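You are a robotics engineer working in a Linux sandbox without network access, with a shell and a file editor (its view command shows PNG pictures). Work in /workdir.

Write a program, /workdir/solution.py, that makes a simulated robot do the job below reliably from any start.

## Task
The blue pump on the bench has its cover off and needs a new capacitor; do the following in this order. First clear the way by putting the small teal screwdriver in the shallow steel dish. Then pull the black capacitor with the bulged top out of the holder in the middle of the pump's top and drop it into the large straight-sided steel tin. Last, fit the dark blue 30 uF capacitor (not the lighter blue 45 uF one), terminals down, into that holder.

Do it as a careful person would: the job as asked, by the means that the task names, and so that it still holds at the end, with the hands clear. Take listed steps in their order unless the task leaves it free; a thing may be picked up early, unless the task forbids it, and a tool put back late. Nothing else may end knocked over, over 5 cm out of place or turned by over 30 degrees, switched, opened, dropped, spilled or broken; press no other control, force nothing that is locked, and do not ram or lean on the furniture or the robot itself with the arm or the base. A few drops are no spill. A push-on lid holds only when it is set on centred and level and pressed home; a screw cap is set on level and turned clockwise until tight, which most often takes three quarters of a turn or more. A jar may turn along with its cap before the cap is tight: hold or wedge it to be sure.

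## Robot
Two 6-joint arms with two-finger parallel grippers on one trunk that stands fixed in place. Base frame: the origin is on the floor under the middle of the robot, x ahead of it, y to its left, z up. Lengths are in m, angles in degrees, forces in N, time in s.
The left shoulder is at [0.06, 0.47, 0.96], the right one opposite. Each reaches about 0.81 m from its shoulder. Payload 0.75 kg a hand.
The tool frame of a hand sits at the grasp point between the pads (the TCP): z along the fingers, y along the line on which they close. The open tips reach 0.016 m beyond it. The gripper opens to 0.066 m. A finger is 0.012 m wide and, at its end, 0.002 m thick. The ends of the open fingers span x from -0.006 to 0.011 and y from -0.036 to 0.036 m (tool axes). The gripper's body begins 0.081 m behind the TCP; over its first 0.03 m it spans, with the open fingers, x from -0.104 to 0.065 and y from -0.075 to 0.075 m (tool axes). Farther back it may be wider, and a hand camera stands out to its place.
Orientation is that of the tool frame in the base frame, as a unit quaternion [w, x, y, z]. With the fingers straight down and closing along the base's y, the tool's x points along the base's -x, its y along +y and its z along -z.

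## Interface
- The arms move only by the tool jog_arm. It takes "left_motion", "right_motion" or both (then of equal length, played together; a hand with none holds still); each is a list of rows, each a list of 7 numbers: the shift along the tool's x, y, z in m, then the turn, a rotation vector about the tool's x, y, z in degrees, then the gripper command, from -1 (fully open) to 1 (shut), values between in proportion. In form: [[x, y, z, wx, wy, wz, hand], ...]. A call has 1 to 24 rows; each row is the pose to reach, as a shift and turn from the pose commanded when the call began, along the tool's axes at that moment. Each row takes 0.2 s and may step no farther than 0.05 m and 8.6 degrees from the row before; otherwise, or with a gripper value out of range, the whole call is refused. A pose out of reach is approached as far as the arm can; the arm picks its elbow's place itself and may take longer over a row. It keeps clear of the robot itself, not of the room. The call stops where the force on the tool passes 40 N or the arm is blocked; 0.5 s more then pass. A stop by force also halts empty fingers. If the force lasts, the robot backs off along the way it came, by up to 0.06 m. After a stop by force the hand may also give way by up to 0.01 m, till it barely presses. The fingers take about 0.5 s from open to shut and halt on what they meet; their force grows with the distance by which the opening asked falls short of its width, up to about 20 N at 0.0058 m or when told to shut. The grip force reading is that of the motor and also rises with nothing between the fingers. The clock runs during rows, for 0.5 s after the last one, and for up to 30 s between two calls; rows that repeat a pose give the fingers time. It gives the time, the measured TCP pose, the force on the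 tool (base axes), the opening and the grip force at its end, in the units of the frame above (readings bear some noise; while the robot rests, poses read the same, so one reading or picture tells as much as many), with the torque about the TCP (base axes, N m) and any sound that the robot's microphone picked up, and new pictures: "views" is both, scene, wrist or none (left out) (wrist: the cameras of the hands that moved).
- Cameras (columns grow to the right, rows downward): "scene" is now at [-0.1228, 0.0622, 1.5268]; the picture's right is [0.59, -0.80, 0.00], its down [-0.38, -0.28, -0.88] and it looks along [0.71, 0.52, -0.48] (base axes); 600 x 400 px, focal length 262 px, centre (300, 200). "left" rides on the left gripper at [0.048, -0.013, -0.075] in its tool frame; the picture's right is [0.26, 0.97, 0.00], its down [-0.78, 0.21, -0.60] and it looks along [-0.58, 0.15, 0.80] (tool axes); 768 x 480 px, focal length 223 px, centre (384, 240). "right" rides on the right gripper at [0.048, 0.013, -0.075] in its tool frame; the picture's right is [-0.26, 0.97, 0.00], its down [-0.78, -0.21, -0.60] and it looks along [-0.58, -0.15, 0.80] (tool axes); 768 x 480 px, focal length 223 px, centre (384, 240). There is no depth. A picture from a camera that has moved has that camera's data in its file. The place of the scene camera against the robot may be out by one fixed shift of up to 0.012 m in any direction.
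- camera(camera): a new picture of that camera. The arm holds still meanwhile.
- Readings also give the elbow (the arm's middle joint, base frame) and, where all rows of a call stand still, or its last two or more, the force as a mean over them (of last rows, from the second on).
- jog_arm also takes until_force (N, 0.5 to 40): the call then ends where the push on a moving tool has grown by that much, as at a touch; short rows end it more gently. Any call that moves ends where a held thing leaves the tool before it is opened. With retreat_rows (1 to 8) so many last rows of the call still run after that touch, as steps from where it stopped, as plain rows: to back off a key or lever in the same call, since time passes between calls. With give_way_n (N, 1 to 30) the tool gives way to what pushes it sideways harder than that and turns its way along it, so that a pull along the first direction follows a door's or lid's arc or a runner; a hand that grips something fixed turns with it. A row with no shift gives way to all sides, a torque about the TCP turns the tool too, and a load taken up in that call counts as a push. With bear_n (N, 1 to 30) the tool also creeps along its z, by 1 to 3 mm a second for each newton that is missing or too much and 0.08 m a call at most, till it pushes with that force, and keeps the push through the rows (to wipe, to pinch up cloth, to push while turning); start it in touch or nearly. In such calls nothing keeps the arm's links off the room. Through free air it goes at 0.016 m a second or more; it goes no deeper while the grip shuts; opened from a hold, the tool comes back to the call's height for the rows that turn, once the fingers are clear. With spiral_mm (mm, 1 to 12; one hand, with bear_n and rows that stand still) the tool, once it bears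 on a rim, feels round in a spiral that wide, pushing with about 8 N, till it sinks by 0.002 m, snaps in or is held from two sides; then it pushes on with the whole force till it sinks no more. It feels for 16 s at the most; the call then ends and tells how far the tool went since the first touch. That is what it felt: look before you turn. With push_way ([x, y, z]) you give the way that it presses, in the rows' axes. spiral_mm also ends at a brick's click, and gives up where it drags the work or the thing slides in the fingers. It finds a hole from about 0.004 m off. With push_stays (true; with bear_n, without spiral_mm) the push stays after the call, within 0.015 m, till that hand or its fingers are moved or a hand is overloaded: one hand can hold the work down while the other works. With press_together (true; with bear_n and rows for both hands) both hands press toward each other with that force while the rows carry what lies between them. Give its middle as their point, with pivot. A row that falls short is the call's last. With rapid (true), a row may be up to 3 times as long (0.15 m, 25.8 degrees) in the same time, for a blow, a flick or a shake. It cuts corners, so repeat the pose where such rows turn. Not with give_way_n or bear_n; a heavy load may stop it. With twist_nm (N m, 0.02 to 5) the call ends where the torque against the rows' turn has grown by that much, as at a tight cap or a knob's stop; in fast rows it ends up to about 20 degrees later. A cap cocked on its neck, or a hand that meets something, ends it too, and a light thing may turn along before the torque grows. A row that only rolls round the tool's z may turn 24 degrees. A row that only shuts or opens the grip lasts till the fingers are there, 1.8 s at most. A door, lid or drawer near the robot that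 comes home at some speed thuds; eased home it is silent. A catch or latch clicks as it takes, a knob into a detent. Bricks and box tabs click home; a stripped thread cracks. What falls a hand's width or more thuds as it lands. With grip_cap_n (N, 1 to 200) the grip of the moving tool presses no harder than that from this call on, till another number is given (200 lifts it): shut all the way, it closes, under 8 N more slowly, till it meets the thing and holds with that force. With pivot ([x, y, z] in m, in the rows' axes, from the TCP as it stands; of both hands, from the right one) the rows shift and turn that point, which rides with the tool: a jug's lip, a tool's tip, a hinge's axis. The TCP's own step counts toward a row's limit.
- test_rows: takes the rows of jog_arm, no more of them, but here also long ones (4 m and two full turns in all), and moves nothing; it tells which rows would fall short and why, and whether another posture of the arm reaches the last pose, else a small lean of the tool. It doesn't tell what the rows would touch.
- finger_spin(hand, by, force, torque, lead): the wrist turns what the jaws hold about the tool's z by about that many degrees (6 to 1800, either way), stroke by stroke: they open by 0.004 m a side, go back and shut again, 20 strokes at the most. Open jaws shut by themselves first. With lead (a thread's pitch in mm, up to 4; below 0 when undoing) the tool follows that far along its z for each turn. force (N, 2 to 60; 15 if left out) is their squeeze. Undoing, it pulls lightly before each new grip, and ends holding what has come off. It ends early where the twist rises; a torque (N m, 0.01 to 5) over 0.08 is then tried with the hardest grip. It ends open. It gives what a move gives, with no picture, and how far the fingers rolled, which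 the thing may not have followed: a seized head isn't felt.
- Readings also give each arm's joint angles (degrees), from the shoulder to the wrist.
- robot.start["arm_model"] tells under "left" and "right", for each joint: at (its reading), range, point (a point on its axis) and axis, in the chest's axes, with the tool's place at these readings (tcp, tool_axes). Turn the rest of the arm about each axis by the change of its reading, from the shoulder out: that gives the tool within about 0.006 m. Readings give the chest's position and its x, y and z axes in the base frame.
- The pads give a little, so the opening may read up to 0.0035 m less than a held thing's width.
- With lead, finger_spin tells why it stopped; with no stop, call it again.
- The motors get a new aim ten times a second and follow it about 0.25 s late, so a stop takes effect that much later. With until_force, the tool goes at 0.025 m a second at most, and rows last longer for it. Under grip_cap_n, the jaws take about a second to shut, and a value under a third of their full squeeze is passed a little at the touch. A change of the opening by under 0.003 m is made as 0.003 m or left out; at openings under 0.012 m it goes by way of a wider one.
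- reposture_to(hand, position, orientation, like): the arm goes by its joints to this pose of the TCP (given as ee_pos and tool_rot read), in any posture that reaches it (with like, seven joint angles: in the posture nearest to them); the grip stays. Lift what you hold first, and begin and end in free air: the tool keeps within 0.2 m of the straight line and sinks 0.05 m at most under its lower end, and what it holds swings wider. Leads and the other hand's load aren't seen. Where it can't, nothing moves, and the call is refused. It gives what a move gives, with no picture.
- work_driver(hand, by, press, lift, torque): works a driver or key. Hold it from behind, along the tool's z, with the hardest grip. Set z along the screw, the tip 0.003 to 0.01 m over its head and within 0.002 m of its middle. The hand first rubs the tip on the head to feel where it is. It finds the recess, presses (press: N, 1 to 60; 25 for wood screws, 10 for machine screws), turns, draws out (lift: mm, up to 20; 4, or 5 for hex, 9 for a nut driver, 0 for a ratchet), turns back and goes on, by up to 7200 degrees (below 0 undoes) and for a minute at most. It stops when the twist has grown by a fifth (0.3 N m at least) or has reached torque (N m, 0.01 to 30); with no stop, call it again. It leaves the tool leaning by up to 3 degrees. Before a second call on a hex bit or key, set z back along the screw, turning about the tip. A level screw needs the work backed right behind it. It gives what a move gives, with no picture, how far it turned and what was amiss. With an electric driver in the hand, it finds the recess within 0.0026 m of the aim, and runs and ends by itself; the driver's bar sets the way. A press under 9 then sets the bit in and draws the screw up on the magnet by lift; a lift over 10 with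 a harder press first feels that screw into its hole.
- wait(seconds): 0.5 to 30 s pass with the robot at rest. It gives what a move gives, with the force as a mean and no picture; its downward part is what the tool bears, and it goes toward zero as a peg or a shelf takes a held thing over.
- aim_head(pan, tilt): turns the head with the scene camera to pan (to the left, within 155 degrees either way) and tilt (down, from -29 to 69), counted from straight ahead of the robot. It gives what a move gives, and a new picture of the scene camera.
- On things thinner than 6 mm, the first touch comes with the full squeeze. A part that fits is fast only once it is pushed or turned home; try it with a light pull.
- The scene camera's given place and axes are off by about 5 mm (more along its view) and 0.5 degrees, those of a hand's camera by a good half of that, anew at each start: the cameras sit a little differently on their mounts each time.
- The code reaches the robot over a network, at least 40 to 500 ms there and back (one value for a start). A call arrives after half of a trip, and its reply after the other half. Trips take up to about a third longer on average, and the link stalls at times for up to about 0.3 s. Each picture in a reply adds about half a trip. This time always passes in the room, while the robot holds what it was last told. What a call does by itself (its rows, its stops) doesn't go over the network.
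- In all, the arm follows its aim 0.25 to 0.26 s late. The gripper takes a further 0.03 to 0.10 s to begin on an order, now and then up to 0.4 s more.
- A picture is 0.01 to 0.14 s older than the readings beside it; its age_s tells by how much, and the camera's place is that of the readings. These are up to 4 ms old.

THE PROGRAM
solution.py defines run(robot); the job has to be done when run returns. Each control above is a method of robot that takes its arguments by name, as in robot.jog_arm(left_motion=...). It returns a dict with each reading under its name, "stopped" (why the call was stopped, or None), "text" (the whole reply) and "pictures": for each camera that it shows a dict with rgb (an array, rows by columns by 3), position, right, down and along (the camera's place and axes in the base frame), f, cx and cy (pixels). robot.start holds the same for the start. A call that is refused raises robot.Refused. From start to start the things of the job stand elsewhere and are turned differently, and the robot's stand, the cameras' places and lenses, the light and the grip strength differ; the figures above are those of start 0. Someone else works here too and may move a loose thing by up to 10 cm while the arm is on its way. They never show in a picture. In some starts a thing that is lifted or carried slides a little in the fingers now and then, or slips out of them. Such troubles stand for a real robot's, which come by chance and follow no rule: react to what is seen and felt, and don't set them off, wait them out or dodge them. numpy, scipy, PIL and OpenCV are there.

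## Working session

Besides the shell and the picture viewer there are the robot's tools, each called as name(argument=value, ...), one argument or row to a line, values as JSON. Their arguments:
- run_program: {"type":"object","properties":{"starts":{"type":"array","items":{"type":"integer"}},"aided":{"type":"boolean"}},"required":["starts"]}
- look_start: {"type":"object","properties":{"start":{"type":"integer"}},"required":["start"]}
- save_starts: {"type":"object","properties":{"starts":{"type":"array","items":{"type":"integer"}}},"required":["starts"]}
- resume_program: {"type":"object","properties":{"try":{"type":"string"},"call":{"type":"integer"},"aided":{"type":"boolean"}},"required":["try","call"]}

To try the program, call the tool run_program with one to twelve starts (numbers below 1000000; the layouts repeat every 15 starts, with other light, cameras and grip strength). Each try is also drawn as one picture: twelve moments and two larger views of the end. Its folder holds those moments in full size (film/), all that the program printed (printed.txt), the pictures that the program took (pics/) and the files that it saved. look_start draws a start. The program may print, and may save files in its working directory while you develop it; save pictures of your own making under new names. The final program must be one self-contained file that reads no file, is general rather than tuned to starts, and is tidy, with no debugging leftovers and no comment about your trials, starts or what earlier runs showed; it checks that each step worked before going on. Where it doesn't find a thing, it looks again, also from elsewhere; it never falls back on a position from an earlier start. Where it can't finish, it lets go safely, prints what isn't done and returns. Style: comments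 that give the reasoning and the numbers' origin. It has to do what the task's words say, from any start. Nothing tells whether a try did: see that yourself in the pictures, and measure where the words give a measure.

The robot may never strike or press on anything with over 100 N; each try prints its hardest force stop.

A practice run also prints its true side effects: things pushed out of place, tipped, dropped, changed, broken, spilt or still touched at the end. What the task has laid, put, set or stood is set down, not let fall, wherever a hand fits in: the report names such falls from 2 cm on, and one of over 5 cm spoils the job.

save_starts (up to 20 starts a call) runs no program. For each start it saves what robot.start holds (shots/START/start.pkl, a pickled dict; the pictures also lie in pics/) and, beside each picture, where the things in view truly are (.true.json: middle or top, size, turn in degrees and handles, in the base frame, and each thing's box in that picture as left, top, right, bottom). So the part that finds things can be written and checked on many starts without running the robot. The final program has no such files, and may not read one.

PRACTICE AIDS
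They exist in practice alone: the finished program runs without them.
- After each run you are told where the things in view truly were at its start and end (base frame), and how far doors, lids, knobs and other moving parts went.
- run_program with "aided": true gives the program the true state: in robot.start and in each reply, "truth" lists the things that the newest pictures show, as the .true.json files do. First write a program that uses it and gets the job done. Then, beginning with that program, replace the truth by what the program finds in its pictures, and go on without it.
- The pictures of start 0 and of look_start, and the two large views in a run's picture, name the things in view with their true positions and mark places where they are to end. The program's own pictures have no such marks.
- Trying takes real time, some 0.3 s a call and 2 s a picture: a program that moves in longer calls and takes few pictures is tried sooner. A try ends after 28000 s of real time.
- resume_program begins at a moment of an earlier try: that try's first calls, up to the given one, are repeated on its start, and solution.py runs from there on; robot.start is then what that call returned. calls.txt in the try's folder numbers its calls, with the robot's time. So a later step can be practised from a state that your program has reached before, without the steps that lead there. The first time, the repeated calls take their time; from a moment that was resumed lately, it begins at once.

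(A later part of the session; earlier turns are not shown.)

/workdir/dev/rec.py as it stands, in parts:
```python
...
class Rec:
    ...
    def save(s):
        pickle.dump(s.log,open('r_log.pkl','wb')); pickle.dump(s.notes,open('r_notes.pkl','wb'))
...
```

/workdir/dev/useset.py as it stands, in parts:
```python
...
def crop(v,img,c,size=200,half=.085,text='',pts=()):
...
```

View /workdir/pics/z305.png

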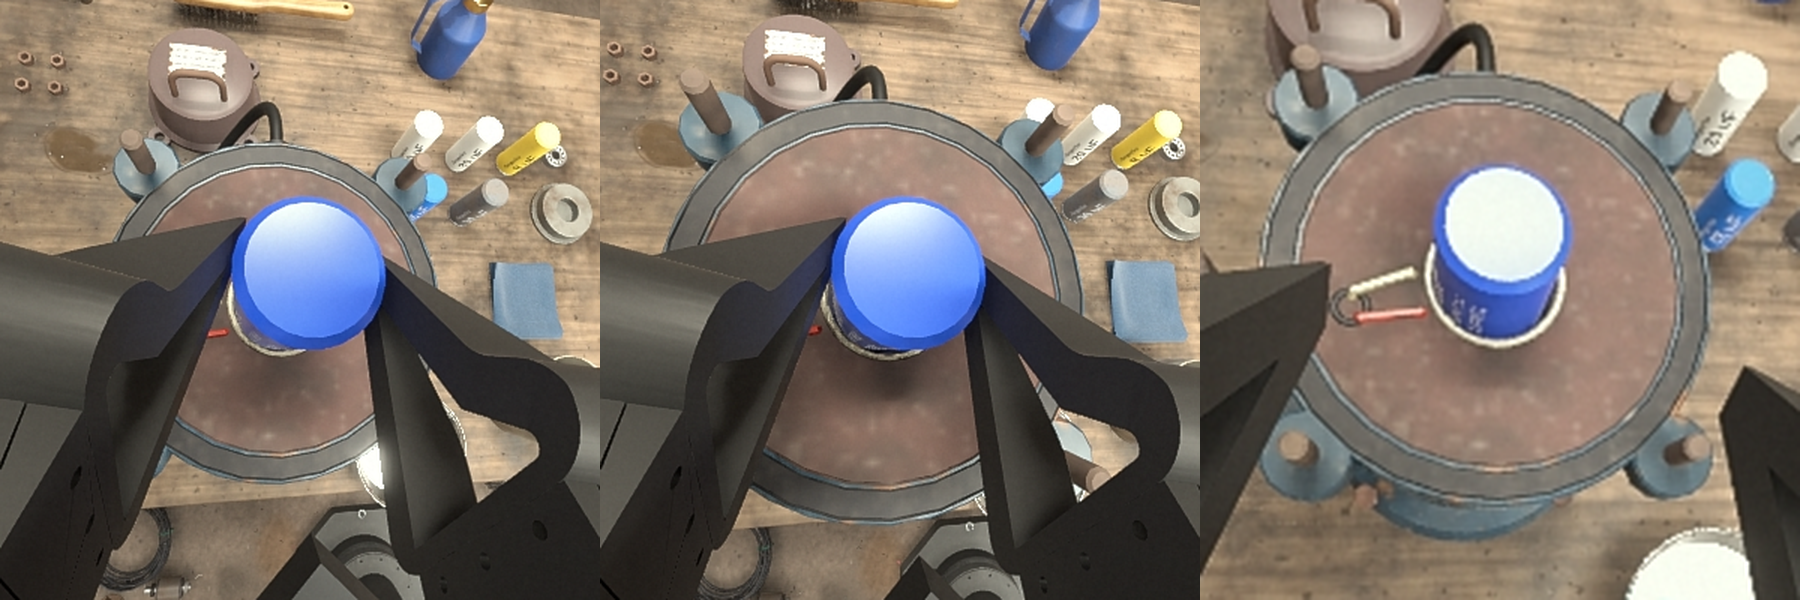

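run_program(
  starts=[310,311,312,313,314,315,316,317,318,319],
  aided=false,
)

```text
start 310: the program ran to its end; ended at 136 s after 109 calls; force stops 0; side effects: none; picture: runs/044_start310/film.png
truly, at the start (base frame, m): small screwdriver middle [0.463, 0.775, 1.1], turned -135.0 degrees; nut dish middle [0.522, 0.632, 0.801], turned -49.0 degrees; bulged capacitor middle [0.46, 0.841, 1.094], turned 175.0 degrees; scrap tin middle [0.647, 0.5, 0.825], turned -162.0 degrees; new dark blue thirty microfarad capacitor middle [0.712, 0.759, 0.822], turned -161.0 degrees; blue submersible pump middle [0.433, 0.87, 0.947], turned 135.0 degrees; blue pump cord middle [0.367, 1.003, 0.897]
truly, at the end (base frame, m): small screwdriver middle [0.523, 0.634, 0.801], turned -125.0 degrees; nut dish middle [0.522, 0.632, 0.801], turned -49.0 degrees; bulged capacitor middle [0.651, 0.524, 0.832], turned 146.0 degrees; scrap tin middle [0.647, 0.502, 0.825], turned -162.0 degrees; new dark blue thirty microfarad capacitor middle [0.459, 0.842, 1.091], turned -131.0 degrees; blue pump capacitor holder top [0.46, 0.841, 1.049], turned 135.0 degrees
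truly, parts that move: blue pump impeller turns from 0 (shut) to 360 (open) degrees: 0 at the start, 0 to 0 on the way, 0 at the end; vice jaw slides from 0 (shut) to 80 (open) mm: 0 at the start, 0 to 0 on the way, 0 at the end; inner race of the new bearing turns from 0 (shut) to 360 (open) degrees: -0 at the start, -0 to -0 on the way, -0 at the end
Trying again, as the left arm was stopped in row 1 (left hand): the held thing left the tool; the commanded pose is now the measured one.
All three steps are done.

start 311: the program ran to its end; ended at 169 s after 101 calls; force stops 0; side effects: none; picture: runs/044_start311/film.png
truly, at the start (base frame, m): small screwdriver middle [0.392, 0.705, 1.1], turned -135.0 degrees; nut dish middle [0.45, 0.559, 0.801], turned -144.0 degrees; bulged capacitor middle [0.389, 0.771, 1.094], turned 175.0 degrees; scrap tin middle [0.559, 0.373, 0.825], turned -20.0 degrees; new dark blue thirty microfarad capacitor middle [0.593, 0.651, 0.822], turned 101.0 degrees; blue submersible pump middle [0.363, 0.8, 0.947], turned 135.0 degrees
truly, at the end (base frame, m): small screwdriver middle [0.452, 0.562, 0.801], turned -92.0 degrees; nut dish middle [0.45, 0.559, 0.801], turned -144.0 degrees; bulged capacitor middle [0.571, 0.391, 0.832], turned -17.0 degrees; scrap tin middle [0.559, 0.373, 0.825], turned -20.0 degrees; new dark blue thirty microfarad capacitor middle [0.388, 0.771, 1.091], turned 90.0 degrees; blue pump capacitor holder top [0.389, 0.771, 1.049], turned 135.0 degrees; blue submersible pump middle [0.363, 0.8, 0.947], turned 135.0 degrees
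truly, parts that move: vice jaw slides from 0 (shut) to 80 (open) mm: 0 at the start, 0 to 0 on the way, 0 at the end; blue pump impeller turns from 0 (shut) to 360 (open) degrees: 0 at the start, 0 to 0 on the way, 0 at the end; inner race of the new bearing turns from 0 (shut) to 360 (open) degrees: -0 at the start, -0 to -0 on the way, -0 at the end
All three steps are done.

start 312: the program ran to its end; ended at 257 s after 139 calls; force stops 0; side effects: none; picture: runs/044_start312/film.png
truly, at the start (base frame, m): small screwdriver middle [0.475, 0.121, 1.1], turned 180.0 degrees; nut dish middle [0.393, -0.057, 0.801], turned 72.0 degrees; bulged capacitor middle [0.52, 0.17, 1.094], turned 130.0 degrees; scrap tin middle [0.421, -0.231, 0.825], turned 91.0 degrees; new dark blue thirty microfarad capacitor middle [0.541, -0.017, 0.822], turned 43.0 degrees; vice jaw middle [0.42, -0.605, 0.85], slid to 0.0 (shut 0.0, open 0.08); blue pump cord middle [0.569, 0.35, 0.897]; vice screw bar middle [0.42, -0.68, 0.826], turned to -0.0 degrees (shut 0.0, open 200.0); blue submersible pump middle [0.522, 0.209, 0.947], turned 90.0 degrees
truly, at the end (base frame, m): small screwdriver middle [0.396, -0.059, 0.801], turned 137.0 degrees; nut dish middle [0.393, -0.057, 0.801], turned 72.0 degrees; bulged capacitor middle [0.418, -0.23, 0.829], turned 41.0 degrees; scrap tin middle [0.421, -0.231, 0.825], turned 91.0 degrees; new dark blue thirty microfarad capacitor middle [0.52, 0.169, 1.091], turned 3.0 degrees; blue pump capacitor holder top [0.52, 0.17, 1.049], turned 90.0 degrees; blue pump cord middle [0.569, 0.35, 0.897]; vice jaw middle [0.42, -0.605, 0.85], slid to 0.0 (shut 0.0, open 0.08); blue submersible pump middle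 [0.522, 0.209, 0.947], turned 90.0 degrees; vice screw bar middle [0.42, -0.68, 0.826], turned to -0.0 degrees (shut 0.0, open 200.0)
truly, parts that move: vice jaw slides from 0 (shut) to 80 (open) mm: 0 at the start, 0 to 0 on the way, 0 at the end; vice screw bar turns from 0 (shut) to 200 (open) degrees: -0 at the start, -0 to -0 on the way, -0 at the end; blue pump impeller turns from 0 (shut) to 360 (open) degrees: 0 at the start, 0 to 0 on the way, 0 at the end; inner race of the new bearing turns from 0 (shut) to 360 (open) degrees: -0 at the start, -0 to -0 on the way, -0 at the end
All three steps are done.

start 313: the program ran to its end; ended at 163 s after 115 calls; force stops 0; side effects: none; picture: runs/044_start313/film.png
truly, at the start (base frame, m): nut dish middle [0.449, 0.627, 0.801], turned -125.0 degrees; scrap tin middle [0.587, 0.503, 0.825], turned -107.0 degrees; new dark blue thirty microfarad capacitor middle [0.649, 0.692, 0.822], turned -93.0 degrees
truly, at the end (base frame, m): small screwdriver middle [0.452, 0.625, 0.801], turned -91.0 degrees; nut dish middle [0.449, 0.627, 0.801], turned -125.0 degrees; bulged capacitor middle [0.586, 0.501, 0.829], turned 41.0 degrees; scrap tin middle [0.587, 0.503, 0.825], turned -107.0 degrees; new dark blue thirty microfarad capacitor middle [0.388, 0.843, 1.091], turned -68.0 degrees
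truly, parts that move: blue pump impeller turns from 0 (shut) to 360 (open) degrees: 0 at the start, 0 to 0 on the way, 0 at the end; vice jaw slides from 0 (shut) to 80 (open) mm: 0 at the start, 0 to 0 on the way, 0 at the end
All three steps are done.

start 314: the program ran to its end; ended at 356 s after 181 calls; force stops 0; side effects: none; picture: runs/044_start314/film.png
truly, at the start (base frame, m): small screwdriver middle [0.525, -0.029, 1.1], turned 180.0 degrees; nut dish middle [0.444, -0.159, 0.801], turned 179.0 degrees; bulged capacitor middle [0.57, 0.02, 1.094], turned 130.0 degrees; scrap tin middle [0.458, -0.349, 0.825], turned 105.0 degrees; new dark blue thirty microfarad capacitor middle [0.586, -0.268, 0.822], turned -76.0 degrees
truly, at the end (base frame, m): small screwdriver middle [0.446, -0.157, 0.801], turned 130.0 degrees; nut dish middle [0.444, -0.159, 0.801], turned 179.0 degrees; bulged capacitor middle [0.434, -0.346, 0.832], turned 86.0 degrees; scrap tin middle [0.456, -0.349, 0.825], turned 105.0 degrees; new dark blue thirty microfarad capacitor middle [0.569, 0.021, 1.091], turned -65.0 degrees; blue pump plug middle [0.506, 0.4, 0.95], turned 90.0 degrees; oil jug middle [0.552, 0.5, 0.838], turned 90.0 degrees
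truly, parts that move: blue pump impeller turns from 0 (shut) to 360 (open) degrees: 0 at the start, 0 to 0 on the way, 0 at the end; orange breaker lever turns from -32 (shut) to 32 (open) degrees: -32 at the start, -32 to -32 on the way, -32 at the end; vice jaw slides from 0 (shut) to 80 (open) mm: 0 at the start, 0 to 0 on the way, 0 at the end; inner race of the new bearing turns from 0 (shut) to 360 (open) degrees: -0 at the start, -0 to -0 on the way, -0 at the end
All three steps are done.

start 315: the program ran to its end; ended at 155 s after 92 calls; force stops 0; side effects: none; picture: runs/044_start315/film.png
truly, at the start (base frame, m): small screwdriver middle [0.321, 0.775, 1.1], turned -135.0 degrees; nut dish middle [0.375, 0.585, 0.801], turned -53.0 degrees; bulged capacitor middle [0.318, 0.841, 1.094], turned 175.0 degrees; scrap tin middle [0.53, 0.479, 0.825], turned -46.0 degrees; new dark blue thirty microfarad capacitor middle [0.532, 0.788, 0.822], turned -93.0 degrees; blue submersible pump middle [0.292, 0.87, 0.947], turned 135.0 degrees; blue pump cord middle [0.226, 1.003, 0.897]; blue pump plug middle [0.005, 1.065, 0.95], turned 135.0 degrees
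truly, at the end (base frame, m): small screwdriver middle [0.376, 0.585, 0.801], turned -85.0 degrees; nut dish middle [0.375, 0.585, 0.801], turned -53.0 degrees; bulged capacitor middle [0.532, 0.479, 0.829], turned 19.0 degrees; scrap tin middle [0.53, 0.479, 0.825], turned -46.0 degrees; new dark blue thirty microfarad capacitor middle [0.316, 0.841, 1.091], turned -93.0 degrees
truly, parts that move: vice jaw slides from 0 (shut) to 80 (open) mm: 0 at the start, 0 to 0 on the way, 0 at the end; vice screw bar turns from 0 (shut) to 200 (open) degrees: -0 at the start, -0 to -0 on the way, -0 at the end; blue pump impeller turns from 0 (shut) to 360 (open) degrees: 0 at the start, 0 to 0 on the way, 0 at the end; inner race of the new bearing turns from 0 (shut) to 360 (open) degrees: -0 at the start, -0 to -0 on the way, -0 at the end
All three steps are done.

start 316: the program ran to its end; ended at 270 s after 164 calls; force stops 0; side effects: none; picture: runs/044_start316/film.png
truly, at the start (base frame, m): small screwdriver middle [0.475, 0.021, 1.1], turned 180.0 degrees; nut dish middle [0.379, -0.133, 0.801], turned 3.0 degrees; bulged capacitor middle [0.52, 0.07, 1.094], turned 130.0 degrees; scrap tin middle [0.406, -0.333, 0.825], turned -50.0 degrees; new dark blue thirty microfarad capacitor middle [0.556, -0.172, 0.822], turned 130.0 degrees; vice jaw middle [0.42, -0.705, 0.85], slid to 0.0 (shut 0.0, open 0.08); blue pump cord middle [0.569, 0.25, 0.897]
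truly, at the end (base frame, m): small screwdriver middle [0.382, -0.121, 0.801], turned 137.0 degrees; nut dish middle [0.379, -0.133, 0.801], turned 3.0 degrees; bulged capacitor middle [0.406, -0.332, 0.829], turned 87.0 degrees; scrap tin middle [0.406, -0.333, 0.825], turned -50.0 degrees; new dark blue thirty microfarad capacitor middle [0.519, 0.07, 1.091], turned 8.0 degrees; blue pump plug middle [0.456, 0.45, 0.95], turned 90.0 degrees; oil jug middle [0.502, 0.55, 0.838], turned 90.0 degrees; blue pump cord middle [0.569, 0.25, 0.897]; vice jaw middle [0.42, -0.705, 0.85], slid to 0.0 (shut 0.0, open 0.08)
truly, parts that move: vice jaw slides from 0 (shut) to 80 (open) mm: 0 at the start, 0 to 0 on the way, 0 at the end; blue pump impeller turns from 0 (shut) to 360 (open) degrees: 0 at the start, 0 to 0 on the way, -0 at the end; orange breaker lever turns from -32 (shut) to 32 (open) degrees: -32 at the start, -32 to -32 on the way, -32 at the end; inner race of the new bearing turns from 0 (shut) to 360 (open) degrees: -0 at the start, -0 to -0 on the way, -0 at the end
All three steps are done.

start 317: the program ran to its end; ended at 229 s after 134 calls; force stops 0; side effects: none; picture: runs/044_start317/film.png
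truly, at the start (base frame, m): small screwdriver middle [0.475, 0.121, 1.1], turned 180.0 degrees; nut dish middle [0.385, -0.02, 0.801], turned 90.0 degrees; bulged capacitor middle [0.52, 0.17, 1.094], turned 130.0 degrees; scrap tin middle [0.388, -0.198, 0.825], turned 20.0 degrees; new dark blue thirty microfarad capacitor middle [0.566, -0.114, 0.822], turned 161.0 degrees; vice jaw middle [0.42, -0.605, 0.85], slid to 0.0 (shut 0.0, open 0.08); blue pump cord middle [0.569, 0.35, 0.897]; vice screw bar middle [0.42, -0.68, 0.826], turned to -0.0 degrees (shut 0.0, open 200.0); blue submersible pump middle [0.522, 0.209, 0.947], turned 90.0 degrees
truly, at the end (base frame, m): small screwdriver middle [0.385, -0.022, 0.801], turned 144.0 degrees; nut dish middle [0.385, -0.02, 0.801], turned 90.0 degrees; bulged capacitor middle [0.392, -0.207, 0.829], turned 81.0 degrees; scrap tin middle [0.388, -0.199, 0.825], turned 20.0 degrees; new dark blue thirty microfarad capacitor middle [0.521, 0.168, 1.091], turned 128.0 degrees; blue pump capacitor holder top [0.52, 0.17, 1.049], turned 90.0 degrees; blue pump plug middle [0.456, 0.55, 0.95], turned 90.0 degrees; blue pump cord middle [0.569, 0.35, 0.897]; vice jaw middle [0.42, -0.605, 0.85], slid to 0.0 (shut 0.0, open 0.08); blue submersible pump middle [0.522, 0.209, 0.947], turned 90.0 degrees; oil jug middle [0.502, 0.65, 0.838], turned 90.0 degrees; vice screw bar middle [0.42, -0.68, 0.826], turned to -0.0 degrees (shut 0.0, open 200.0)
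truly, parts that move: vice jaw slides from 0 (shut) to 80 (open) mm: 0 at the start, 0 to 0 on the way, 0 at the end; vice screw bar turns from 0 (shut) to 200 (open) degrees: -0 at the start, -0 to -0 on the way, -0 at the end; blue pump impeller turns from 0 (shut) to 360 (open) degrees: 0 at the start, 0 to 0 on the way, 0 at the end; inner race of the new bearing turns from 0 (shut) to 360 (open) degrees: -0 at the start, -0 to -0 on the way, -0 at the end
All three steps are done.

start 318: the program ran to its end; ended at 426 s after 246 calls; force stops 0; side effects: none; picture: runs/044_start318/film.png
truly, at the start (base frame, m): small screwdriver middle [0.475, 0.021, 1.1], turned 180.0 degrees; nut dish middle [0.365, -0.116, 0.801], turned -84.0 degrees; bulged capacitor middle [0.52, 0.07, 1.094], turned 130.0 degrees; scrap tin middle [0.403, -0.315, 0.825], turned 131.0 degrees; new dark blue thirty microfarad capacitor middle [0.567, -0.152, 0.822], turned 26.0 degrees; vice jaw middle [0.42, -0.705, 0.85], slid to 0.0 (shut 0.0, open 0.08); blue pump cord middle [0.569, 0.25, 0.897]
truly, at the end (base frame, m): small screwdriver middle [0.37, -0.112, 0.801], turned 139.0 degrees; nut dish middle [0.365, -0.116, 0.801], turned -84.0 degrees; bulged capacitor middle [0.394, -0.308, 0.804], turned 44.0 degrees; scrap tin middle [0.4, -0.312, 0.825], turned 131.0 degrees; new dark blue thirty microfarad capacitor middle [0.521, 0.07, 1.091], turned -82.0 degrees; blue pump capacitor holder top [0.52, 0.07, 1.049], turned 90.0 degrees; blue pump plug middle [0.456, 0.45, 0.95], turned 90.0 degrees; oil jug middle [0.502, 0.55, 0.838], turned 90.0 degrees; blue pump cord middle [0.569, 0.25, 0.897]; vice jaw middle [0.42, -0.705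, 0.85], slid to 0.0 (shut 0.0, open 0.08)
truly, parts that move: vice jaw slides from 0 (shut) to 80 (open) mm: 0 at the start, 0 to 0 on the way, 0 at the end; blue pump impeller turns from 0 (shut) to 360 (open) degrees: 0 at the start, 0 to 0 on the way, 0 at the end; orange breaker lever turns from -32 (shut) to 32 (open) degrees: -32 at the start, -32 to -32 on the way, -32 at the end
Trying again, as the screwdriver has moved.
Trying again, as the left arm was stopped in row 1 (left hand): the held thing left the tool; the commanded pose is now the measured one.
Trying again, as the left arm was stopped in row 3 (left hand): the held thing left the tool; the commanded pose is now the measured one.
Trying again, as the right arm was stopped in row 3 (right hand): the held thing left the tool; the commanded pose is now the measured one.
All three steps are done.

start 319: the program ran to its end; ended at 201 s after 139 calls; force stops 0; side effects: none; picture: runs/044_start319/film.png
truly, at the start (base frame, m): small screwdriver middle [0.525, 0.221, 1.1], turned 180.0 degrees; nut dish middle [0.435, 0.08, 0.801], turned 90.0 degrees; bulged capacitor middle [0.57, 0.27, 1.094], turned 130.0 degrees; scrap tin middle [0.476, -0.132, 0.825], turned -96.0 degrees; new dark blue thirty microfarad capacitor middle [0.575, 0.133, 0.822], turned 116.0 degrees; vice jaw middle [0.47, -0.505, 0.85], slid to 0.0 (shut 0.0, open 0.08); vice screw bar middle [0.47, -0.58, 0.826], turned to -0.0 degrees (shut 0.0, open 200.0); blue submersible pump middle [0.572, 0.309, 0.947], turned 90.0 degrees; blue pump cord middle [0.619, 0.45, 0.897]
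truly, at the end (base frame, m): small screwdriver middle [0.436, 0.078, 0.801], turned 172.0 degrees; nut dish middle [0.435, 0.08, 0.801], turned 90.0 degrees; bulged capacitor middle [0.491, -0.14, 0.829], turned 87.0 degrees; scrap tin middle [0.476, -0.132, 0.825], turned -96.0 degrees; new dark blue thirty microfarad capacitor middle [0.57, 0.271, 1.091], turned 60.0 degrees; vice jaw middle [0.47, -0.505, 0.85], slid to 0.0 (shut 0.0, open 0.08); blue pump cord middle [0.619, 0.45, 0.897]; blue submersible pump middle [0.572, 0.309, 0.947], turned 90.0 degrees; vice screw bar middle [0.47, -0.58, 0.826], turned to -0.0 degrees (shut 0.0, open 200.0)
truly, parts that move: vice jaw slides from 0 (shut) to 80 (open) mm: 0 at the start, 0 to 0 on the way, 0 at the end; vice screw bar turns from 0 (shut) to 200 (open) degrees: -0 at the start, -0 to -0 on the way, -0 at the end; blue pump impeller turns from 0 (shut) to 360 (open) degrees: 0 at the start, 0 to 0 on the way, 0 at the end
Trying again, as the left arm was stopped in row 3 (left hand): the held thing left the tool; the commanded pose is now the measured one.
Trying again, as the left arm was stopped in row 3 (left hand): the held thing left the tool; the commanded pose is now the measured one.
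Trying again, as a pose is out of reach.
All three steps are done.
```

```bash
cd /workdir && python3 - <<'EOF'
import glob
from PIL import Image, ImageDraw
dirs=sorted(glob.glob('runs/044_start*'))
W=5
sheet=Image.new('RGB',(380*W,(380+238)*2))
for i,d in enumerate(dirs):
    f=sorted(glob.glob(d+'/pics/*.png'))[-1]
    im=Image.open(f).convert('RGB').crop((254,70,494,310)).resize((380,380),Image.LANCZOS)
    ImageDraw.Draw(im).text((3,3),d[-3:],fill='yellow')
    x,y=380*(i%W),(380+238)*(i//W)
    sheet.paste(im,(x,y))
    sheet.paste(Image.open(sorted(glob.glob(d+'/film/*.png'))[-1]).convert('RGB').resize((380,238)),(x,y+380))
sheet.save('pics/endsheet3.png')
EOF
cmp solution.py runs/044_start319/solution.py && cmp solution.py runs/043_start300/solution.py && echo same
```

```text
same
```

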